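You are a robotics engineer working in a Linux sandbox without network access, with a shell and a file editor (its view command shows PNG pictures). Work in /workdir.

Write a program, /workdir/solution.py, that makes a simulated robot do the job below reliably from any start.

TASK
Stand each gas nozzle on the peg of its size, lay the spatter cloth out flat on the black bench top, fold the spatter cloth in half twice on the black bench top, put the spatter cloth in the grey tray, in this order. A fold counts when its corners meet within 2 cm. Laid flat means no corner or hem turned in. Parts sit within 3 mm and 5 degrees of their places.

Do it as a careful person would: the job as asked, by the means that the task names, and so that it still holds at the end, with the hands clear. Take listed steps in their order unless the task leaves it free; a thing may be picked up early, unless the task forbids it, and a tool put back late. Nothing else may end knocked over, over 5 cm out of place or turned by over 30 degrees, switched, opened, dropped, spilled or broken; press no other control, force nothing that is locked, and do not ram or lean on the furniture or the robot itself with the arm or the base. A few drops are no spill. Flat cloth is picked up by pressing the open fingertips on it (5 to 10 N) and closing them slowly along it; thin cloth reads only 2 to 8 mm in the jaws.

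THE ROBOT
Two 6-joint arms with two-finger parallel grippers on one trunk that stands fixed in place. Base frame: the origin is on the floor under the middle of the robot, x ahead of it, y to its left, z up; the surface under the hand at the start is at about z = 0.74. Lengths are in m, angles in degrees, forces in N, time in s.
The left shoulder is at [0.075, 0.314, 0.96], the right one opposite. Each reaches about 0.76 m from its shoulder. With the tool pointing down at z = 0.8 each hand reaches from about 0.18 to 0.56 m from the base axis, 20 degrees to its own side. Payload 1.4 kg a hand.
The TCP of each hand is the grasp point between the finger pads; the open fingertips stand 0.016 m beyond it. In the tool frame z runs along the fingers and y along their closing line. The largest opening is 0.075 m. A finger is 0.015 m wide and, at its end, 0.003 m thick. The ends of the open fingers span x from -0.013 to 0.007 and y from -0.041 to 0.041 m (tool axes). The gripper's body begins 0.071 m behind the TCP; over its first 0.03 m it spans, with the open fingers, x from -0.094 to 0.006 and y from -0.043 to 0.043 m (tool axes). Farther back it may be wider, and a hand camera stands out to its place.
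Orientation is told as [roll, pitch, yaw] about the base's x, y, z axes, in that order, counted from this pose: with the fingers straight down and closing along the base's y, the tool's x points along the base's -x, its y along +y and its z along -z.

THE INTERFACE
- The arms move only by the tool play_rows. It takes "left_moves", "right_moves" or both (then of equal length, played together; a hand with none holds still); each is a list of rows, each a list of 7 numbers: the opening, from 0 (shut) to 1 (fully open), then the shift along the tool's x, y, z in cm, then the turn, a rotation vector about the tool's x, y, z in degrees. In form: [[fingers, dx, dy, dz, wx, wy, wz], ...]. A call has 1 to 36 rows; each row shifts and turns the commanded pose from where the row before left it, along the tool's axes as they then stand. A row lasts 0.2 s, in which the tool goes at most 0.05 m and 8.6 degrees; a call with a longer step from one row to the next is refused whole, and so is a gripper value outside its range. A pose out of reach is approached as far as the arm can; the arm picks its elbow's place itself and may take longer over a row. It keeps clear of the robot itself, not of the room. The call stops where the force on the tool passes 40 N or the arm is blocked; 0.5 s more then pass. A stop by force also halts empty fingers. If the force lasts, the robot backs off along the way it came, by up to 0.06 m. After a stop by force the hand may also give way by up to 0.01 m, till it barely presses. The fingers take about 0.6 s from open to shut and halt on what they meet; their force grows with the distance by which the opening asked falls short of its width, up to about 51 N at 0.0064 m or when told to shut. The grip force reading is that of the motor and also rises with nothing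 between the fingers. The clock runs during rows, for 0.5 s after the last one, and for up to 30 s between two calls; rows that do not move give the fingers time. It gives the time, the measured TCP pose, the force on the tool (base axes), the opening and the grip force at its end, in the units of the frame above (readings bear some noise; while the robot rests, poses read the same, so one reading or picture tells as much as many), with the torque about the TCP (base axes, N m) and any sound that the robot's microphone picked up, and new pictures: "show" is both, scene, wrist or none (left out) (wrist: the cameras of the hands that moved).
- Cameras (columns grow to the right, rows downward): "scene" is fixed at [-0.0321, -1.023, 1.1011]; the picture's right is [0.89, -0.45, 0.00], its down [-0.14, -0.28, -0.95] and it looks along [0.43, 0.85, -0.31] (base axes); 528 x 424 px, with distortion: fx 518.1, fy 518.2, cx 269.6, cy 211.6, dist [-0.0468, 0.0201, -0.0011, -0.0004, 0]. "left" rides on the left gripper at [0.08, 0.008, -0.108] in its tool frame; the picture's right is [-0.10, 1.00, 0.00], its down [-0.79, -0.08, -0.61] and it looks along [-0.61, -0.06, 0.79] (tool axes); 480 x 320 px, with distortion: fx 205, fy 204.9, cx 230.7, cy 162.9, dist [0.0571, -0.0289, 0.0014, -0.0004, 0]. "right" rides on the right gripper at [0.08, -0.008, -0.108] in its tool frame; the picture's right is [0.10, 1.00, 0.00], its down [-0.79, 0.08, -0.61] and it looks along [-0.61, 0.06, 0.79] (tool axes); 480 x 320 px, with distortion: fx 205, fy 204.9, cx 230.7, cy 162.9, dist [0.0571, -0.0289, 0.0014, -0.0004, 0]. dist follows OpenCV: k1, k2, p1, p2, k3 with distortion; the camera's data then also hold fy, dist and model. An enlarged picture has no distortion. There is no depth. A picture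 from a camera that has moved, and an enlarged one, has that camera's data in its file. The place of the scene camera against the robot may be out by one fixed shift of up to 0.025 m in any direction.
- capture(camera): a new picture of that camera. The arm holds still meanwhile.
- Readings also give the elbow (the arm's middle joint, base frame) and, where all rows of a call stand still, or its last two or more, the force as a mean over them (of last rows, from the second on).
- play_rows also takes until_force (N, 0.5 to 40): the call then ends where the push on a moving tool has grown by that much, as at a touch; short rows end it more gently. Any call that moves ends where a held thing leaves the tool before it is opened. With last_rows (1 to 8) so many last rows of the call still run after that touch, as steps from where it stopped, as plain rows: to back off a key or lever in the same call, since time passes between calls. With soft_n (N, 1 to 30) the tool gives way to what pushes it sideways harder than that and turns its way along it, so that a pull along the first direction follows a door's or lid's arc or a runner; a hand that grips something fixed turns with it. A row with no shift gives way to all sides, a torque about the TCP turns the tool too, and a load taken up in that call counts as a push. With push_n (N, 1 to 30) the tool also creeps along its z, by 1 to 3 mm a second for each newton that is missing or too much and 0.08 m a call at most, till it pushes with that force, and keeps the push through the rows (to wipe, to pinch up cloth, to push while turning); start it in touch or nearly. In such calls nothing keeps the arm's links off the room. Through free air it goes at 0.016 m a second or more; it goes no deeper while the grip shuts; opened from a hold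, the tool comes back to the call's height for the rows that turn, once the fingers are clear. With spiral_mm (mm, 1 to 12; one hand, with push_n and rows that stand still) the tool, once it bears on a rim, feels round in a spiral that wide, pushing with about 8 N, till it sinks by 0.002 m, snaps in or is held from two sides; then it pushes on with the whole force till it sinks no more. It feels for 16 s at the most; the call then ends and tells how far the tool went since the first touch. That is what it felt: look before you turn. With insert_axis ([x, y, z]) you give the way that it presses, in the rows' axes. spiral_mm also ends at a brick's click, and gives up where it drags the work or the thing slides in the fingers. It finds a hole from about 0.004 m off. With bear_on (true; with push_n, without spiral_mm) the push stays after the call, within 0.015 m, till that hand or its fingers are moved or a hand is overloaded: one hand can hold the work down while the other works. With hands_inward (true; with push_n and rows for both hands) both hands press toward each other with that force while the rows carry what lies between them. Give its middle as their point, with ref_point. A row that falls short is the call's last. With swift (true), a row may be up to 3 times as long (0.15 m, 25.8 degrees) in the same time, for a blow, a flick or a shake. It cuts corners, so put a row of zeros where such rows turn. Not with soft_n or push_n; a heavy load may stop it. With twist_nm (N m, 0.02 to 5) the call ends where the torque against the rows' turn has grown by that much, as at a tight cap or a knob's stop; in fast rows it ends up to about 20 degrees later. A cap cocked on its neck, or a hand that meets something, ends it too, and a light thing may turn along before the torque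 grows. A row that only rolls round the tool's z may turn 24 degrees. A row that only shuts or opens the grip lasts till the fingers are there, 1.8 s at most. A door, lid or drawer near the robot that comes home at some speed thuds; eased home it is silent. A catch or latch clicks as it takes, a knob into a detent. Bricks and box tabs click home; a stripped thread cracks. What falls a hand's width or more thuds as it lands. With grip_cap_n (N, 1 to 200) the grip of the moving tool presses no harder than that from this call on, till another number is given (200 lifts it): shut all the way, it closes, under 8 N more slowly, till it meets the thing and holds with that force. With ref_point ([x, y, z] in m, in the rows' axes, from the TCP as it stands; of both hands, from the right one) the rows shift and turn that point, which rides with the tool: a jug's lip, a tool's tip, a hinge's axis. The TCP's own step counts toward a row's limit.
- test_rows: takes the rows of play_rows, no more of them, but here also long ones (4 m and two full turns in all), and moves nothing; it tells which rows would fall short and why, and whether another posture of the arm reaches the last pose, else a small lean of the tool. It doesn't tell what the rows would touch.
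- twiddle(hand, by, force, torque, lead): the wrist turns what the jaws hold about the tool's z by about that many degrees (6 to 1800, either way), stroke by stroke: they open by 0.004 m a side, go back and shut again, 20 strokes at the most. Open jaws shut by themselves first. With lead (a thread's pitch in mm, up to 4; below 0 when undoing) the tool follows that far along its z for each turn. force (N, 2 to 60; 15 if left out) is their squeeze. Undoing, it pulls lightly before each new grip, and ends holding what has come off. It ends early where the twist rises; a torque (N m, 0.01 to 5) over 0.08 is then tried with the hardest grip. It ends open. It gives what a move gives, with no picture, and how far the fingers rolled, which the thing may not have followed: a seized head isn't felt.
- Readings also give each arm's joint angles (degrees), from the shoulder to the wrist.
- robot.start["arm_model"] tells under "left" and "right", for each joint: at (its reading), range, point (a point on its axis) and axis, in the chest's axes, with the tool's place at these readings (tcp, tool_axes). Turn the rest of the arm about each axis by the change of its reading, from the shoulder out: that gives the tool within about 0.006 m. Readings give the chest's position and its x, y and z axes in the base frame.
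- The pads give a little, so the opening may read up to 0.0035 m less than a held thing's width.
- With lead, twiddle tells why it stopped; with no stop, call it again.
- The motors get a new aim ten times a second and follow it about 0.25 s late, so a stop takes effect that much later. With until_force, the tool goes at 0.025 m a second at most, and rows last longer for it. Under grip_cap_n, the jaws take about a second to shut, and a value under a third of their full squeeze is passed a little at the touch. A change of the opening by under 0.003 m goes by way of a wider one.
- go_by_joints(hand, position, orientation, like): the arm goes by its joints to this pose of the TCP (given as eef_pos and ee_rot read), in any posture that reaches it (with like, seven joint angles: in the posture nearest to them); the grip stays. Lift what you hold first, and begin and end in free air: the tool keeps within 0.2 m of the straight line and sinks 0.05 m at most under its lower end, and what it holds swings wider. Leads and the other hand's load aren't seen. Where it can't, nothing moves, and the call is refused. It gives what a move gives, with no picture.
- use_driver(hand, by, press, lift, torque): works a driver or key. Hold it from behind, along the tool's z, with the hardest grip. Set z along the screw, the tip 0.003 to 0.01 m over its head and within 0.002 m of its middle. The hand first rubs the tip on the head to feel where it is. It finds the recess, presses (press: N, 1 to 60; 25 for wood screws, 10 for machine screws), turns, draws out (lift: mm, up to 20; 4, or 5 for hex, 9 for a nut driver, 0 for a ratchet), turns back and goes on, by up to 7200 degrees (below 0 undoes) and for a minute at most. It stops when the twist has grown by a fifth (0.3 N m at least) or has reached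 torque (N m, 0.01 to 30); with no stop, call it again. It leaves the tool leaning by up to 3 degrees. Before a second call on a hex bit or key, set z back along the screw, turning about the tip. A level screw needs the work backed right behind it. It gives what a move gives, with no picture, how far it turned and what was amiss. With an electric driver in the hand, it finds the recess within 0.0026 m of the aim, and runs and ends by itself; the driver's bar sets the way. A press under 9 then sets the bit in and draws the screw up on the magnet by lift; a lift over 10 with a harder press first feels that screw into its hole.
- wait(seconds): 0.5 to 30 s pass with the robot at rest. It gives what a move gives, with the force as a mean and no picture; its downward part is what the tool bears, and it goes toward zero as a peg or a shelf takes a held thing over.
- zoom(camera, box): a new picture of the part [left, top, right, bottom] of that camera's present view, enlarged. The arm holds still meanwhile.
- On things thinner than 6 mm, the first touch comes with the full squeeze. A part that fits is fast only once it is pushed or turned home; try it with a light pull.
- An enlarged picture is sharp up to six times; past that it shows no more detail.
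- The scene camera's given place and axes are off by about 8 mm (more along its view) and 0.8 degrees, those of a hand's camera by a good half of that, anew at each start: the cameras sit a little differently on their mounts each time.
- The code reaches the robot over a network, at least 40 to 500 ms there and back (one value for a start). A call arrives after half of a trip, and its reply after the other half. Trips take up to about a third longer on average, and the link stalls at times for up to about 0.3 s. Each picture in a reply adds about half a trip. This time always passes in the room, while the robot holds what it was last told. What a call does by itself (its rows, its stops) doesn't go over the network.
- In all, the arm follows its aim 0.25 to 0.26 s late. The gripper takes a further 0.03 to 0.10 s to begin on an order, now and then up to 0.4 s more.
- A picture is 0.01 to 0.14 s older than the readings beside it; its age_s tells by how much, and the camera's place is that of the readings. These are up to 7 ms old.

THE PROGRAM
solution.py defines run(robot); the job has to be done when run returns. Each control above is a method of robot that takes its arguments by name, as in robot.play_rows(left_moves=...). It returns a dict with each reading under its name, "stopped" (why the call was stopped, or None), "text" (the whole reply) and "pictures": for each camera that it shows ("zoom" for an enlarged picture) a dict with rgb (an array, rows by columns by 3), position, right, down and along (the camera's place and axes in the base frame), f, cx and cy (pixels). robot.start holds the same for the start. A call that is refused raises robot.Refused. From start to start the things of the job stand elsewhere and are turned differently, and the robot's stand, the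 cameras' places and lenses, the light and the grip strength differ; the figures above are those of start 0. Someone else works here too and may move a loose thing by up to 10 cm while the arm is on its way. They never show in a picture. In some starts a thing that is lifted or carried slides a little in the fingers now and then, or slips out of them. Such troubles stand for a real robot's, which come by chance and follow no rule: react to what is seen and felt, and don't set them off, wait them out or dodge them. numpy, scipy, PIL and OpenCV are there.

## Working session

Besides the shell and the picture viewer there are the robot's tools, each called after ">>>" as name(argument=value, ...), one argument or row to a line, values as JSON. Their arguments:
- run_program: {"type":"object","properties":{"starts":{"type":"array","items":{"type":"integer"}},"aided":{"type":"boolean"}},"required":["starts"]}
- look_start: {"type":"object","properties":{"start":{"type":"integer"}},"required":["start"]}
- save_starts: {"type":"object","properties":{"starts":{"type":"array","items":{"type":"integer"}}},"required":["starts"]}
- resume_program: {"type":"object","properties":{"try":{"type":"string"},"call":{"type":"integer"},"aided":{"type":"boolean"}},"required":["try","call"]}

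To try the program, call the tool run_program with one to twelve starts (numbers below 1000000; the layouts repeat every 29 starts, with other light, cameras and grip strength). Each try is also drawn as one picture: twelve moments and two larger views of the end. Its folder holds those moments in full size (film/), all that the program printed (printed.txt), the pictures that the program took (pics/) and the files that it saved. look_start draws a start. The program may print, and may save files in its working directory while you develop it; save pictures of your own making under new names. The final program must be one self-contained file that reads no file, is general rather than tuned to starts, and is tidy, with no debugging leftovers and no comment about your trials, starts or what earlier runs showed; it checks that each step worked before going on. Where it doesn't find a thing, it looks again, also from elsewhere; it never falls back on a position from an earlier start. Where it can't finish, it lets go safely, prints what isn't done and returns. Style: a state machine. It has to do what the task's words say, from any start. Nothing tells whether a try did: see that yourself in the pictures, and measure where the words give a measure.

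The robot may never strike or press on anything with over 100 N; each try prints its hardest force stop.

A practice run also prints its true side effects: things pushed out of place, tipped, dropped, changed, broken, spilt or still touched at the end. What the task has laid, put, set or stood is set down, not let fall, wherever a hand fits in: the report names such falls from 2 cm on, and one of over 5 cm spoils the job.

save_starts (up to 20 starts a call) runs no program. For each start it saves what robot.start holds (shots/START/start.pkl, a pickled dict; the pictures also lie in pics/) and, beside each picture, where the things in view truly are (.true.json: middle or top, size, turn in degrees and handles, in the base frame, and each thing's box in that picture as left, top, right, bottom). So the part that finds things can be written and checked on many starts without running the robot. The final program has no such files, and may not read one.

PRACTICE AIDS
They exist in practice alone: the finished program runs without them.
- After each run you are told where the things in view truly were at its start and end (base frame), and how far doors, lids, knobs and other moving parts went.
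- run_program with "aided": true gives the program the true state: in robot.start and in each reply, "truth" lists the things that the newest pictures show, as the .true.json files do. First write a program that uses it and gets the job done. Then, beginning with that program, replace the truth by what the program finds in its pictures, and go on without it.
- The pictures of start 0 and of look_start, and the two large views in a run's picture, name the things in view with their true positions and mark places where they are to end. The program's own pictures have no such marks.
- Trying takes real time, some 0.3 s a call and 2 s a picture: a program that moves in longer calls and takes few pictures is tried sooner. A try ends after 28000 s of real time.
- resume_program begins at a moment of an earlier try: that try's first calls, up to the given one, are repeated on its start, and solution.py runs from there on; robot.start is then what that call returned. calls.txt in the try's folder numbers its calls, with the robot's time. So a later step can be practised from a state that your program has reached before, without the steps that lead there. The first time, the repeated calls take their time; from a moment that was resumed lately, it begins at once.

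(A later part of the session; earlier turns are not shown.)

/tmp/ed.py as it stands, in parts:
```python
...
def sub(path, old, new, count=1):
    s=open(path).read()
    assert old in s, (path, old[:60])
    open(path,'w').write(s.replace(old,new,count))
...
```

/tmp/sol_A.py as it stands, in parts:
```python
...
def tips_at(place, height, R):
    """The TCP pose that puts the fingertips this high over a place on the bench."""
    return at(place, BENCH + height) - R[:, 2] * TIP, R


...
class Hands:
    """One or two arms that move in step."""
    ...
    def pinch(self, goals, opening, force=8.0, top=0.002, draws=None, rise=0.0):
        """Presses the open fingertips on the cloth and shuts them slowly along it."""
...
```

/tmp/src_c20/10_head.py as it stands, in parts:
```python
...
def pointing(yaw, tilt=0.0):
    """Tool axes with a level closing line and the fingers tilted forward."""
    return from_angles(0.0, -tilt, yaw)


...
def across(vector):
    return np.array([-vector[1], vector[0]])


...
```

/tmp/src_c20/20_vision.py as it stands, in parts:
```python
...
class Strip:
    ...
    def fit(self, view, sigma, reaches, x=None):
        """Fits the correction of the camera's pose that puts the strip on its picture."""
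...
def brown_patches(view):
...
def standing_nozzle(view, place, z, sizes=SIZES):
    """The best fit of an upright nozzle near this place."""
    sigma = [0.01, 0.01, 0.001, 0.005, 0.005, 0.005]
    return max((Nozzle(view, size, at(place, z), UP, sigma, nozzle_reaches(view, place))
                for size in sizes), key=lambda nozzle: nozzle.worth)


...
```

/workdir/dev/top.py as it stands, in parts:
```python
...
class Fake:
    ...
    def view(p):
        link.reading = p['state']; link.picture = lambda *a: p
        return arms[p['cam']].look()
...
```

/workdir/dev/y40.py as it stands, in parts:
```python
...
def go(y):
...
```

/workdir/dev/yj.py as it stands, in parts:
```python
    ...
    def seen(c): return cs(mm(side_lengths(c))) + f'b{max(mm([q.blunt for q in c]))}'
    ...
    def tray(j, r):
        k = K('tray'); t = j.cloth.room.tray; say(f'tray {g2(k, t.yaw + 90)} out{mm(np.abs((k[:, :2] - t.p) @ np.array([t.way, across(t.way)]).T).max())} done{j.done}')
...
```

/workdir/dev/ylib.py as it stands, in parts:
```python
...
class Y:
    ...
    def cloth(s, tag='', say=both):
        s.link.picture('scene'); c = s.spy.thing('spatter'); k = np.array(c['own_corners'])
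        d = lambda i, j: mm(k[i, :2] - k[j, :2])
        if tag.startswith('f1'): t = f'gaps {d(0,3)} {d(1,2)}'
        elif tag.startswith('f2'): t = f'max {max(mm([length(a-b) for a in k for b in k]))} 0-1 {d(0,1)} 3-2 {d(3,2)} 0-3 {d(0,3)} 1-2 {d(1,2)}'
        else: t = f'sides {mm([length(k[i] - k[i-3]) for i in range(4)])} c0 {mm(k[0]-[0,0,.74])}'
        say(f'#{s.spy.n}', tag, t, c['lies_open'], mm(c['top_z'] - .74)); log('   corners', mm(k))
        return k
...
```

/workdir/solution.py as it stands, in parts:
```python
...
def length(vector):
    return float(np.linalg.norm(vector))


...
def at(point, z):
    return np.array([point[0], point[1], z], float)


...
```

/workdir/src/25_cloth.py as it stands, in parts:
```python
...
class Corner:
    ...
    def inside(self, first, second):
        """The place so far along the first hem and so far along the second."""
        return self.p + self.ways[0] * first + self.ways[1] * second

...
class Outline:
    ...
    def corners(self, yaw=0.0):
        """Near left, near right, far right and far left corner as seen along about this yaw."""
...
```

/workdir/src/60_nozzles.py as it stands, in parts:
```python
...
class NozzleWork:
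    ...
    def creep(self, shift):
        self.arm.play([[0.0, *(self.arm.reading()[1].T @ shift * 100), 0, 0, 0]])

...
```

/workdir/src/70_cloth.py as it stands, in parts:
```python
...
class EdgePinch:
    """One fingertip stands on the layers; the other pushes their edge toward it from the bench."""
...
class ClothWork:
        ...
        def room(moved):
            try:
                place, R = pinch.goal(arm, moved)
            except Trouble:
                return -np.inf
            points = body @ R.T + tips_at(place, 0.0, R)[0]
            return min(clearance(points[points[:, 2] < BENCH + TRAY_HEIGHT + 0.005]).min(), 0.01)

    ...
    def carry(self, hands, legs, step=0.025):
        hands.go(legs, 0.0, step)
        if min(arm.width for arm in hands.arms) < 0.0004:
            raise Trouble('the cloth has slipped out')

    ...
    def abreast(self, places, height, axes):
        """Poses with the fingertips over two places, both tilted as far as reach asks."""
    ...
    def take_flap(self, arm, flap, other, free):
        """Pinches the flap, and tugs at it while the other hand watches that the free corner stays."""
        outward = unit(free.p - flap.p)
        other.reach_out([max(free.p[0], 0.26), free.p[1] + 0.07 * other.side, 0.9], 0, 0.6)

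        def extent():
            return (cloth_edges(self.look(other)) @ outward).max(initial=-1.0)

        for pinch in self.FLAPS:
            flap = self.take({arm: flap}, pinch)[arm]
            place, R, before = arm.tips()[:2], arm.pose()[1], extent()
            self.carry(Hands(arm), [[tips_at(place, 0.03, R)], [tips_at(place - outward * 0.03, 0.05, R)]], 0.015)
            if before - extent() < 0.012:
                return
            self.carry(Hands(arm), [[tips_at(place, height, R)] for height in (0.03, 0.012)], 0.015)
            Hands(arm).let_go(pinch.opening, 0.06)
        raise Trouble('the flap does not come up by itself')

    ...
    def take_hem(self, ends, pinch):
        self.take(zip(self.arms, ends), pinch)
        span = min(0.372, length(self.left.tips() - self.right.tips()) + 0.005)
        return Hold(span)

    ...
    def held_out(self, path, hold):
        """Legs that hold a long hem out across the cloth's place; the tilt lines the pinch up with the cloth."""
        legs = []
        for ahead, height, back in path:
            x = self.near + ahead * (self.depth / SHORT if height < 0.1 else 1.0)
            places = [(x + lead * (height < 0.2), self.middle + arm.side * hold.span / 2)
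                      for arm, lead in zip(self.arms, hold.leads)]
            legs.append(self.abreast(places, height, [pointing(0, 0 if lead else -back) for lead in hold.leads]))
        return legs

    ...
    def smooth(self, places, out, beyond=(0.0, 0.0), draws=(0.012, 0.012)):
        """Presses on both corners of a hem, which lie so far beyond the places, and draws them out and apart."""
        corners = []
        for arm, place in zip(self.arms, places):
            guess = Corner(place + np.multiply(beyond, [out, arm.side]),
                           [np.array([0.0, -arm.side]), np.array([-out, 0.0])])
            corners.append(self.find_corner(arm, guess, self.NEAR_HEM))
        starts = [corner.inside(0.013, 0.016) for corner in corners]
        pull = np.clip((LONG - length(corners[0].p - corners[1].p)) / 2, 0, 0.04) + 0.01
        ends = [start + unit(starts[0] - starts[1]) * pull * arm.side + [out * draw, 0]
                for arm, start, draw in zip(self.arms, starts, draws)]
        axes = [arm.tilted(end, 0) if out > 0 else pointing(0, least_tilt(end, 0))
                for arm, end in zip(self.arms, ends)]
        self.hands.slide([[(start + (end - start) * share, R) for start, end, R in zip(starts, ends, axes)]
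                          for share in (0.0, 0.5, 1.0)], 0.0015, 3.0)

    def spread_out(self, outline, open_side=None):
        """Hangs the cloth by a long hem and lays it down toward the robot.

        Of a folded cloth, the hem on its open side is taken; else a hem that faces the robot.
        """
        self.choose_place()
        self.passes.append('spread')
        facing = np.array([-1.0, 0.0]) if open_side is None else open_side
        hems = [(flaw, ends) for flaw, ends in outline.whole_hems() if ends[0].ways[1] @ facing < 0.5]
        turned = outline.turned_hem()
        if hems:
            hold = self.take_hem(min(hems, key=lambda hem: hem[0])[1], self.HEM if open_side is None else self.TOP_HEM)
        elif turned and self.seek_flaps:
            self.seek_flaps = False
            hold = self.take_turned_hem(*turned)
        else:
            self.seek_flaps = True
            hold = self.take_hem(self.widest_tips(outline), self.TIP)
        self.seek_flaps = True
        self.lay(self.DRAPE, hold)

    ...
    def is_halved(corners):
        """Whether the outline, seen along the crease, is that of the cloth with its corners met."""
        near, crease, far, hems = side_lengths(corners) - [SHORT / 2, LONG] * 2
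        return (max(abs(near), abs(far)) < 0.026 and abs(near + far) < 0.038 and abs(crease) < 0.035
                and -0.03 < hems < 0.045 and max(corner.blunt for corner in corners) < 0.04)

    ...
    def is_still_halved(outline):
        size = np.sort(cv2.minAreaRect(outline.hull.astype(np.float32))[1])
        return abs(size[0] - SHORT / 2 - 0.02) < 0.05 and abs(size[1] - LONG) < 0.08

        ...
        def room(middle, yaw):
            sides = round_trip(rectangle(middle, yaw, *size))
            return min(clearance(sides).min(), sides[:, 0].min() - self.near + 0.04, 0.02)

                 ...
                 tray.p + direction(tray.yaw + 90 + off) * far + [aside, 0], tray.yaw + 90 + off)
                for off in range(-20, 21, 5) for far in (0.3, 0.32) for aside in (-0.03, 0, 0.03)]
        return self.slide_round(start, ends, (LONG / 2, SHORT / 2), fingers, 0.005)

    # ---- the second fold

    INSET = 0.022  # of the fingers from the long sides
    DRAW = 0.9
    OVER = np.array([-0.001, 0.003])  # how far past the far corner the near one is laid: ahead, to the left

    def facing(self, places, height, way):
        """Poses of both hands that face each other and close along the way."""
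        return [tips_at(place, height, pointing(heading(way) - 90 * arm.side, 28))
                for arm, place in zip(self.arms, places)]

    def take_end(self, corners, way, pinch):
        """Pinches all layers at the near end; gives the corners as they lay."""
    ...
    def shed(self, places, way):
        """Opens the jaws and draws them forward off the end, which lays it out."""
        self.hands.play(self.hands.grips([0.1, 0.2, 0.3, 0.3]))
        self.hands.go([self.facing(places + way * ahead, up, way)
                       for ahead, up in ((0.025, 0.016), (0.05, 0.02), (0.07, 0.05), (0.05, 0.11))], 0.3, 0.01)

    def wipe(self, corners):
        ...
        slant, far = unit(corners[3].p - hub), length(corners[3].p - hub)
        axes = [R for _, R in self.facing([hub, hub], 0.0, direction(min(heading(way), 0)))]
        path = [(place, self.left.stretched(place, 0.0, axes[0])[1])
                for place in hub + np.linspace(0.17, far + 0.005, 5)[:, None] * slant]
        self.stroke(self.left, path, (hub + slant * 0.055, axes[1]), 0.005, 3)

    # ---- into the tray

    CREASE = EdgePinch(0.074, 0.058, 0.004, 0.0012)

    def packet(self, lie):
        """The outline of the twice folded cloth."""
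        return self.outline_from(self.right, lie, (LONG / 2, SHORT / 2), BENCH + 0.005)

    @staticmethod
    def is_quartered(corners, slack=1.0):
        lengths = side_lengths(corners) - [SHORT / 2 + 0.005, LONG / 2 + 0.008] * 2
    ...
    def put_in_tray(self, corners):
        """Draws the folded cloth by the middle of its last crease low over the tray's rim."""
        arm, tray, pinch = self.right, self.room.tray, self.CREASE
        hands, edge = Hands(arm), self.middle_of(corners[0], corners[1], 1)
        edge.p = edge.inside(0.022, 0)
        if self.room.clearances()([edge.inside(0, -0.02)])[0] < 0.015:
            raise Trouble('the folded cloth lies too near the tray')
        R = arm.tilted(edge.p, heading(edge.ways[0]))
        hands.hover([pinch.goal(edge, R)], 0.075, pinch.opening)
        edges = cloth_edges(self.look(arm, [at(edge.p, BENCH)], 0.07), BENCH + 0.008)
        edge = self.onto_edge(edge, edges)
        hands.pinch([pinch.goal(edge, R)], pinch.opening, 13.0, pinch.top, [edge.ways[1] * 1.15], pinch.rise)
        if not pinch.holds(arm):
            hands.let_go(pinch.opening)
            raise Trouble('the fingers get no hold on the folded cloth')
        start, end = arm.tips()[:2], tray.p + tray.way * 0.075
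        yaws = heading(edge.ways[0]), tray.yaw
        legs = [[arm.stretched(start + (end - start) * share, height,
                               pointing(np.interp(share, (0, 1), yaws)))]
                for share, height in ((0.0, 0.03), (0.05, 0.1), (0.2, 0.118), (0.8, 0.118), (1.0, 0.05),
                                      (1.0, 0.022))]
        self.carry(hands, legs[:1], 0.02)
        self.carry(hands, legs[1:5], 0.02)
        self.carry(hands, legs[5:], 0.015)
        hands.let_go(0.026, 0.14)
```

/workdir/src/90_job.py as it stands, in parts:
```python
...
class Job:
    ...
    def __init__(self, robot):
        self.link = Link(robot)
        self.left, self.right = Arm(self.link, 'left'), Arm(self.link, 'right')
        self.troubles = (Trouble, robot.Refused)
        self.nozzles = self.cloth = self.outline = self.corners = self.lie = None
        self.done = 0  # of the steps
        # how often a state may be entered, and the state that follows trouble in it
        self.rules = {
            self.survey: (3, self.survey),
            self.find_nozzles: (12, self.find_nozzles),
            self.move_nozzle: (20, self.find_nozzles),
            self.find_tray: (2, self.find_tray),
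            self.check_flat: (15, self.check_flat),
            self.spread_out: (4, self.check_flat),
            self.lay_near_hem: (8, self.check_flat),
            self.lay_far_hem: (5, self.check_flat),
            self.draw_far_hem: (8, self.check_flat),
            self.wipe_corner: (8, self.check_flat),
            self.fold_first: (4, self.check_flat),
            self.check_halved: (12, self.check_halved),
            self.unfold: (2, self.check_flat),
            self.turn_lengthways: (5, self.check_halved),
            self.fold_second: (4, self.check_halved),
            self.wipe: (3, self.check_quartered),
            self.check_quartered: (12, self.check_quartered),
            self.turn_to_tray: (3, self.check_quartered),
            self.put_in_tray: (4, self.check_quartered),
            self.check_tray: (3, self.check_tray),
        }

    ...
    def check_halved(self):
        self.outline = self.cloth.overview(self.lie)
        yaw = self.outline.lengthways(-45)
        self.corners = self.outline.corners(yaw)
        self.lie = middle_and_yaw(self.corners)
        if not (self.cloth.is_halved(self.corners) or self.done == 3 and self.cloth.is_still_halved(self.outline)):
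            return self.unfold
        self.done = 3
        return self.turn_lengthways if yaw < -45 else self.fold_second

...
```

```bash
cd /workdir; grep -n "TRAY_SIDE\b.*=\|^LONG" src/10_head.py; cat > /tmp/e21.py <<'EOF'
exec(open('/tmp/ed.py').read())
C='src/70_cloth.py'
sub(C,"CREASE = EdgePinch(0.074, 0.058, 0.004, 0.0012)","CREASE = EdgePinch(0.06, 0.044, 0.004, 0.0012)")
sub(C,'''"""Draws the folded cloth by the middle of its last crease low over the tray's rim."""''','''"""Draws the folded cloth low over the tray's rim, held near where its creases meet."""''')
sub(C,"edge.p = edge.inside(0.022, 0)","edge.p = corners[1].p - edge.ways[0] * 0.033")
sub(C,"pinch.opening, 13.0, pinch.top, [edge.ways[1] * 1.15], pinch.rise)","pinch.opening, 11.0, pinch.top, [edge.ways[1]], pinch.rise)")
sub(C,"tray.p + tray.way * 0.075\n","tray.p + tray.way * 0.086 + across(tray.way) * 0.035\n")
sub(C,"OVER = np.array([-0.001, 0.003])  # how far past the far corner the near one is laid: ahead, to the left","OVER = np.array([-0.004, 0.006])  # how far past the far corner the near one is laid: ahead, to the left")
sub(C,"""        return (max(abs(near), abs(far)) < 0.026 and abs(near + far) < 0.038 and abs(crease) < 0.035
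                and -0.03 < hems < 0.045 and max(corner.blunt for corner in corners) < 0.04)""",
"""        return (-0.04 < min(near, far) and max(near, far) < 0.026 and abs(near + far) < 0.04
                and abs(crease) < 0.035 and -0.03 < hems < 0.05
                and max(corner.blunt for corner in corners) < 0.04)""")
sub(C,"""            hold = self.take_hem(min(hems, key=lambda hem: hem[0])[1], self.HEM if open_side is None else self.TOP_HEM)
""","""            ends = min(hems, key=lambda hem: hem[0])[1]
            hold = self.take_hem(ends, self.HEM if open_side is None else self.TOP_HEM)
""")
sub(C,"""            self.carry(Hands(arm), [[tips_at(place, 0.03, R)], [tips_at(place - outward * 0.03, 0.05, R)]], 0.015)
""","""            tug = [[tips_at(place, 0.03, R)], [tips_at(place - outward * 0.03, 0.05, R)]]
            self.carry(Hands(arm), tug, 0.015)
""")
sub(C,"""            legs.append(self.abreast(places, height, [pointing(0, 0 if lead else -back) for lead in hold.leads]))
""","""            axes = [pointing(0, 0 if lead else -back) for lead in hold.leads]
            legs.append(self.abreast(places, height, axes))
""")
sub(C,'''"""Legs that hold a long hem out across the cloth's place; the tilt lines the pinch up with the cloth."""''','''"""Legs that hold a long hem out across the cloth's place, the pinch tilted in line with the cloth."""''')
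sub(C,'''"""Presses on both corners of a hem, which lie so far beyond the places, and draws them out and apart."""''','''"""Presses on a hem's corners, which lie so far beyond the places, and draws them out and apart."""''')
sub(C,"""        self.hands.go([self.facing(places + way * ahead, up, way)
                       for ahead, up in ((0.025, 0.016), (0.05, 0.02), (0.07, 0.05), (0.05, 0.11))], 0.3, 0.01)
""","""        path = ((0.025, 0.016), (0.05, 0.02), (0.07, 0.05), (0.05, 0.11))
        self.hands.go([self.facing(places + way * ahead, up, way) for ahead, up in path], 0.3, 0.01)
""")
J='src/90_job.py'
sub(J,"""        if not (self.cloth.is_halved(self.corners) or self.done == 3 and self.cloth.is_still_halved(self.outline)):
""","""        kept = self.done == 3 and self.cloth.is_still_halved(self.outline)
        if not (kept or self.cloth.is_halved(self.corners)):
""")
sub(J,"self.check_flat: (15,","self.check_flat: (20,")
sub(J,"self.lay_near_hem: (8,","self.lay_near_hem: (10,")
sub(J,"self.spread_out: (4,","self.spread_out: (5,")
sub(J,"self.wipe_corner: (8,","self.wipe_corner: (10,")
EOF
python /tmp/e21.py; for f in src/*.py; do awk -v f=$f 'length>110 {print f":"FNR": "$0}' $f; done
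```

```text
29:LONG, SHORT = 0.44, 0.35  # the sides of the cloth
30:TRAY_SIDE, TRAY_HEIGHT = 0.28, 0.035
src/20_vision.py:377:         copper = np.median(view.light[part]) < 6.15 and np.median(view.redness[part] / view.warmth[part]) > 0.4
src/30_arm.py:262:                 options.append((room.min() + room.mean() - 40 * np.linalg.norm(points - eye, axis=1).max(), p, R))
src/60_nozzles.py:84:             patch = min(brown_patches(view), key=lambda patch: length((patch.place - place)[:2]), default=None)
src/60_nozzles.py:91:                 nozzle = max((standing_nozzle(view, start, floor) for start in starts), key=lambda fit: fit.worth)
src/60_nozzles.py:310:                 self.creep(at(np.clip(0.7 * gap, -0.0015, 0.0015), -0.001 * (force < 3) + 0.0007 * (force > 7)))
src/70_cloth.py:131:         """The outline of cloth of about this size and lie, from as many places as it takes to see it whole."""
```

```bash
cd /workdir; cat > /tmp/e22.py <<'EOF'
exec(open('/tmp/ed.py').read())
sub('src/20_vision.py',"""        copper = np.median(view.light[part]) < 6.15 and np.median(view.redness[part] / view.warmth[part]) > 0.4
""","""        copper = (np.median(view.light[part]) < 6.15
                  and np.median(view.redness[part] / view.warmth[part]) > 0.4)
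""")
sub('src/30_arm.py',"""                options.append((room.min() + room.mean() - 40 * np.linalg.norm(points - eye, axis=1).max(), p, R))
""","""                farthest = np.linalg.norm(points - eye, axis=1).max()
                options.append((room.min() + room.mean() - 40 * farthest, p, R))
""")
N='src/60_nozzles.py'
sub(N,"""            patch = min(brown_patches(view), key=lambda patch: length((patch.place - place)[:2]), default=None)
""","""            patch = min(brown_patches(view), key=lambda seen: length((seen.place - place)[:2]), default=None)
""")
sub(N,"""                nozzle = max((standing_nozzle(view, start, floor) for start in starts), key=lambda fit: fit.worth)
""","""                fits = [standing_nozzle(view, start, floor) for start in starts]
                nozzle = max(fits, key=lambda fit: fit.worth)
""")
sub(N,"""                self.creep(at(np.clip(0.7 * gap, -0.0015, 0.0015), -0.001 * (force < 3) + 0.0007 * (force > 7)))
""","""                rise = -0.001 * (force < 3) + 0.0007 * (force > 7)
                self.creep(at(np.clip(0.7 * gap, -0.0015, 0.0015), rise))
""")
sub('src/70_cloth.py','"""The outline of cloth of about this size and lie, from as many places as it takes to see it whole."""','"""The outline of cloth of about this size and lie, from enough places to see it whole."""')
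EOF
python /tmp/e22.py; sed -n 285,325p src/60_nozzles.py; grep -n "pushed" src/*.py; cat src/[1-9]*.py > solution.py; python dev/lint.py solution.py; python -c "import ast;ast.parse(open('/workdir/solution.py').read())"; awk 'length>110' solution.py
```

```text
                   key=lambda held: held.worth * (1.0 if held.axis @ R @ axis > 0.998 else 0.85))
        if held.share > 0.45:
            foot, axis = R.T @ (held.p - p), R.T @ held.axis
        R = turn(np.cross(R @ axis, back @ UP)) @ R
        return top - UP * PEG_HEIGHT - R @ foot, R

    def line_up(self, top, R):
        """Brings the nozzle just over the peg's head; the soft joints need many small steps."""
        self.arm.move(top + UP * 0.01, R, step=0.004, tries=1)
        for _ in range(12):
            gap = top - self.arm.pose()[0]
            sink = np.clip(gap[2] + 0.0035, -0.002, 0.001)
            if length(gap[:2]) < 0.0007 and sink > -0.001:
                break
            self.creep(at(np.clip(0.55 * gap, -0.002, 0.002), sink))

    def feel_round(self, top, yaw):
        """Slides the nozzle about on the peg's head till it drops."""
        arm, level = self.arm, self.arm.pose()[0][2]
        offsets = [direction(yaw + angle) * radius for radius, step in ((0.0015, 60), (0.003, 30))
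                   for angle in range(180, 540, step)]
        for offset in offsets:
            for attempt in range(3):
                gap, force = (top - arm.pose()[0])[:2] + offset, arm.value('ft_force')[2]
                if attempt and length(gap) < 0.0006:
                    break
                rise = -0.001 * (force < 3) + 0.0007 * (force > 7)
                self.creep(at(np.clip(0.7 * gap, -0.0015, 0.0015), rise))
                if arm.pose()[0][2] < level - 0.003 or not self.holds():
                    return

    def insert(self, home, R):
        """Lowers the nozzle over the peg; tells whether it went home."""
        arm, top = self.arm, home + UP * PEG_HEIGHT
        self.line_up(top, R)
        self.check_hold()
        start = arm.pose()[0][2]
        for count in range(1, 13):
            self.creep(at(0.5 * (top - arm.pose()[0]), -0.0015))
            if arm.pose()[0][2] < top[2] - 0.007:
                break
src/60_nozzles.py:37:        self.pushed, self.seated = set(), set()  # the sizes that went home, and those then seen so
src/60_nozzles.py:74:        if on_peg and nozzle.size in self.pushed:
src/60_nozzles.py:230:        self.pushed.discard(size)
src/60_nozzles.py:360:        self.pushed.add(size)
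attr __name__ 2630
```

```bash
cd /workdir; sed -n 28,135p src/60_nozzles.py; sed -n 215,245p src/60_nozzles.py; sed -n 325,390p src/60_nozzles.py
```

```text
    LOOKS = [(-0.09, 0.15, 0), (0.07, 0.17, 60), (0.04, 0.15, -60), (-0.16, 0.26, 45),
             (0.0, 0.33, 60), (0.0, -0.08, -50), (-0.2, 0.02, 0), (0.14, 0.0, 0), (-0.05, 0.0, 80),
             (-0.05, 0.0, -80), (-0.14, -0.16, -40), (0.15, 0.35, 30), (-0.1, 0.45, 70)]
    HOVER = 0.075
    ROOMY = 0.008

    def __init__(self, arm, strip, room):
        self.arm, self.strip, self.room = arm, strip, room
        self.loose = {}
        self.pushed, self.seated = set(), set()  # the sizes that went home, and those then seen so
        self.clearance = self.origin = None
        self.looks = itertools.cycle(self.LOOKS)
        self.elbow = 36  # the least bend of the arm; it is stretched more where nothing else will do

    # ---- looking

    def look(self, around=None, margin=0.0):
        """A picture in which the nozzles on their pegs are covered."""
        view = self.arm.look(around, margin)
        for size in self.seated:
            view.hide(nozzle_rings(size)[0] * [1.3, 1.3, 1.1] + self.strip.seat(size))
        return view

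    def search(self):
        """Looks round until every nozzle is accounted for."""
        for _ in self.LOOKS:
            if len(self.loose) + len(self.seated) == len(SIZES):
                break
            x, y, yaw = next(self.looks)
            pose = self.arm.viewpoint(self.strip.point(x, y), 0.3, yaw)
            if pose is None:
                continue
            self.arm.travel(*pose, grip=1.0)
            view = self.look()
            on_print = self.room.add(view)
            self.clearance = self.room.clearances(low_things=False)
            for place in (patch.place for patch in brown_patches(view)):
                known = any(length((place - other.centre)[:2]) < 0.02 for other in self.loose.values())
                if not known and not on_print(place) and self.clearance([place])[0] > -0.01:
                    self.enter(self.identify(place))
        self.looks = itertools.cycle(self.LOOKS) if self.loose else self.looks

    def enter(self, nozzle):
        if nozzle is None or nozzle.size in self.seated:
            return
        on_peg = nozzle.upright and length(nozzle.p - self.strip.seat(nozzle.size)) < 0.007
        if on_peg and nozzle.size in self.pushed:
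            self.seated.add(nozzle.size)
            self.loose.pop(nozzle.size, None)
        else:
            self.loose[nozzle.size] = nozzle

    def identify(self, place, margin=0.04, upright=False):
        """The nozzle that an enlarged picture shows near this place, or None."""
        for margin, within in ((margin, 0.025), (0.07, 0.045), (margin + 0.01, 0.025)):
            view = self.look([at(place, BENCH + 0.02)], margin)
            patch = min(brown_patches(view), key=lambda seen: length((seen.place - place)[:2]), default=None)
            if patch is None or length((patch.place - place)[:2]) > within:
                continue
            place = patch.place
            if patch.whole and margin < 0.07:
                floor = BENCH + PLATE[2] if self.strip.covers(place) else FLOOR
                starts = place, likeness(view, patch, 19, UP, floor)[1]
                fits = [standing_nozzle(view, start, floor) for start in starts]
                nozzle = max(fits, key=lambda fit: fit.worth)
                if not (upright and nozzle.share > 0.7):
                    fallen = fallen_nozzle(view, patch, floor, self.strip.covers(place, 0.02))
                    nozzle = fallen if fallen.worth > 1.5 * nozzle.worth else nozzle
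                if nozzle.fits:
                    return nozzle
        return None

    # ---- planning

    def gap(self, size, p, R, room):
        """How clear of everything but this nozzle and its peg the open gripper stays at a pose."""
        body = gripper_points(nozzle_opening(size, room))
        points = body @ R.T + p
        heights = points[:, 2] - BENCH
        gaps = [0.012, (self.clearance(points) + 0.2 * heights).min() - 0.01,
                heights[body[:, 2] < -0.05].min(),
                np.maximum(points[:, 0] - STAND[0], points[:, 2] - STAND[1]).min() + 0.008]
        if not self.strip.covers(p + R[:, 2] * 0.01):
            beside = np.abs((points - self.strip.p) @ self.strip.R) - PLATE * [0.5, 0.5, 1]
            gaps.append(beside.max(1).min())
        rods = [(other.p, other.axis, nozzle_radius(other.size), nozzle_height(other.size))
                for other in self.loose.values() if other.size != size]
        rods += [(self.strip.seat(other), UP, nozzle_radius(other), nozzle_height(other))
                 if other in self.seated else (self.strip.seat(other), UP, other / 2000, PEG_HEIGHT)
                 for other in SIZES if other != size]
        for foot, axis, radius, height in rods:
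            along = (points - foot) @ axis
            beside = np.linalg.norm(np.cross(points - foot, axis), axis=1) - radius
            gaps.append(np.max([beside, along - height, -along], axis=0).min())
        return min(gaps)

    def way_out(self, R):
        """The way in which the hand comes and goes; leant back, it has to follow its fingers."""
        return UP if R[2, 0] <= 0 else -R[:, 2]

    def reaches(self, p, R):
        return all(self.arm.reaches(p + self.way_out(R) * out, R, self.elbow) for out in (0.0, self.HOVER))

    def best_yaw(self, size, foot, tilt, room, liked):
        """The yaw that keeps the hand clearest of other things there, with that clearance."""
        outward, options = heading(foot - self.arm.chain.shoulder), []
        for yaw in outward + np.arange(-100, 101, 10):
            R = pointing(yaw, tilt)
        way = self.way_out(R)
        arm.travel(p + way * self.HOVER, R, nozzle_opening(size, room) / FULL_OPENING, height=0.84)
        for height in (0.033, 0.003):
            seen = self.identify(nozzle.centre, 0.034, nozzle.upright)
            if seen is None or seen.size != size or seen.axis @ nozzle.axis < 0.88:
                del self.loose[size]
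                self.enter(seen)
                raise Trouble(f'the {size} mm nozzle is not as it was seen before')
            nozzle = seen
            p, R = grasp(nozzle)
            arm.move(p + way * height, R, step=0.012, tries=1)
        arm.move(p, R, step=0.005, within=0.002)
        self.origin = p, R = arm.pose()
        arm.set_grip(0.0)
        del self.loose[size]
        self.pushed.discard(size)
        if abs(arm.width - 2 * nozzle_radius(size) + 0.0014) > (0.003 if nozzle.upright else 0.0045):
            self.release()
            raise Trouble(f'the {size} mm nozzle is not in the fingers')
        arm.move(p + way * self.HOVER, R, step=0.02, tries=1)
        return R.T @ (nozzle.p - p) * [1, 0, 1], unit(R.T @ nozzle.axis * [1, 0, 1])

    def holds(self):
        return self.arm.grip == 0 and self.arm.width > 0.008

    def check_hold(self):
        if not self.holds():
            raise Trouble('the nozzle has slipped out')

    def creep(self, shift):
        self.arm.play([[0.0, *(self.arm.reading()[1].T @ shift * 100), 0, 0, 0]])
                break
            if arm.pose()[0][2] - start + 0.0015 * count > 0.004:
                self.feel_round(top, heading(-R[:, 0]))
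                break
        for _ in range(10):
            level = arm.pose()[0][2]
            self.creep(-UP * (0.003 if level - home[2] > 0.004 else 0.002))
            if arm.value('ft_force')[2] > 7 and level - arm.pose()[0][2] < 0.001:
                break
        self.check_hold()
        level = arm.pose()[0][2]
        self.creep(UP * 0.003)
        return level - home[2] < 0.006

    def sits(self, size, place):
        """Whether an enlarged picture shows this nozzle down on its peg."""
        nozzle = standing_nozzle(self.look([place + UP * 0.02], 0.035), place, place[2], [size])
        return nozzle.fits and length(nozzle.p - place) < 0.006

    def seat(self, nozzle, take_R, put_R):
        arm, size = self.arm, nozzle.size
        foot, axis = self.take(nozzle, lambda seen: (upright_grasp(size, seen.p, take_R), take_R), 0.008)
        home, R = self.strip.seat(size) - put_R @ foot, put_R
        self.check_hold()
        arm.travel(home + UP * 0.065, R, height=0.84)
        for ahead in (0.0, -0.002, 0.002):
            self.check_hold()
            arm.move(home + UP * (PEG_HEIGHT + 0.018), R, step=0.012, within=0.004, tries=2)
            self.check_hold()
            home, R = self.aim(size, foot, axis)
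            if self.insert(home + at(direction(heading(-R[:, 0])) * ahead, 0), R):
                break
        else:
            raise Trouble(f'the {size} mm nozzle does not go on its peg')
        p, R = arm.pose()
        self.pushed.add(size)
        self.release()
        if not self.sits(size, at(p + R @ foot, self.strip.seat(size)[2])):
            raise Trouble(f'the {size} mm nozzle is not seen on its peg')
        self.seated.add(size)

    def stand_up(self, nozzle):
        """Stands a lying nozzle on the bench, or else lays it where that can be done."""
        plan = self.righting(nozzle) or self.shifting(nozzle)
        if plan is None:
            del self.loose[nozzle.size]
            raise Trouble(f'the {nozzle.size} mm nozzle lies out of reach')
        forward, tilt, (p, R) = plan
        foot, _ = self.take(nozzle, lambda seen: lying_grasp(seen, forward, tilt), 0.006)
        self.check_hold()
        self.set_down(p, R)
        self.enter(self.identify(p + R @ foot))

    def move_one(self):
        worth, take_R, put_R, nozzle = self.choose()
        lying = [other for other in self.loose.values() if not other.upright]
        if lying and worth < 0.003:
            self.stand_up(max(lying, key=lambda other: max(self.lying_grasps(other), default=(-1,))))
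        elif worth > -0.01:
            self.seat(nozzle, take_R, put_R)
        else:
            self.loose.clear()
            self.elbow = max(self.elbow - 8, 20)
            raise Trouble('no nozzle can be taken')
```

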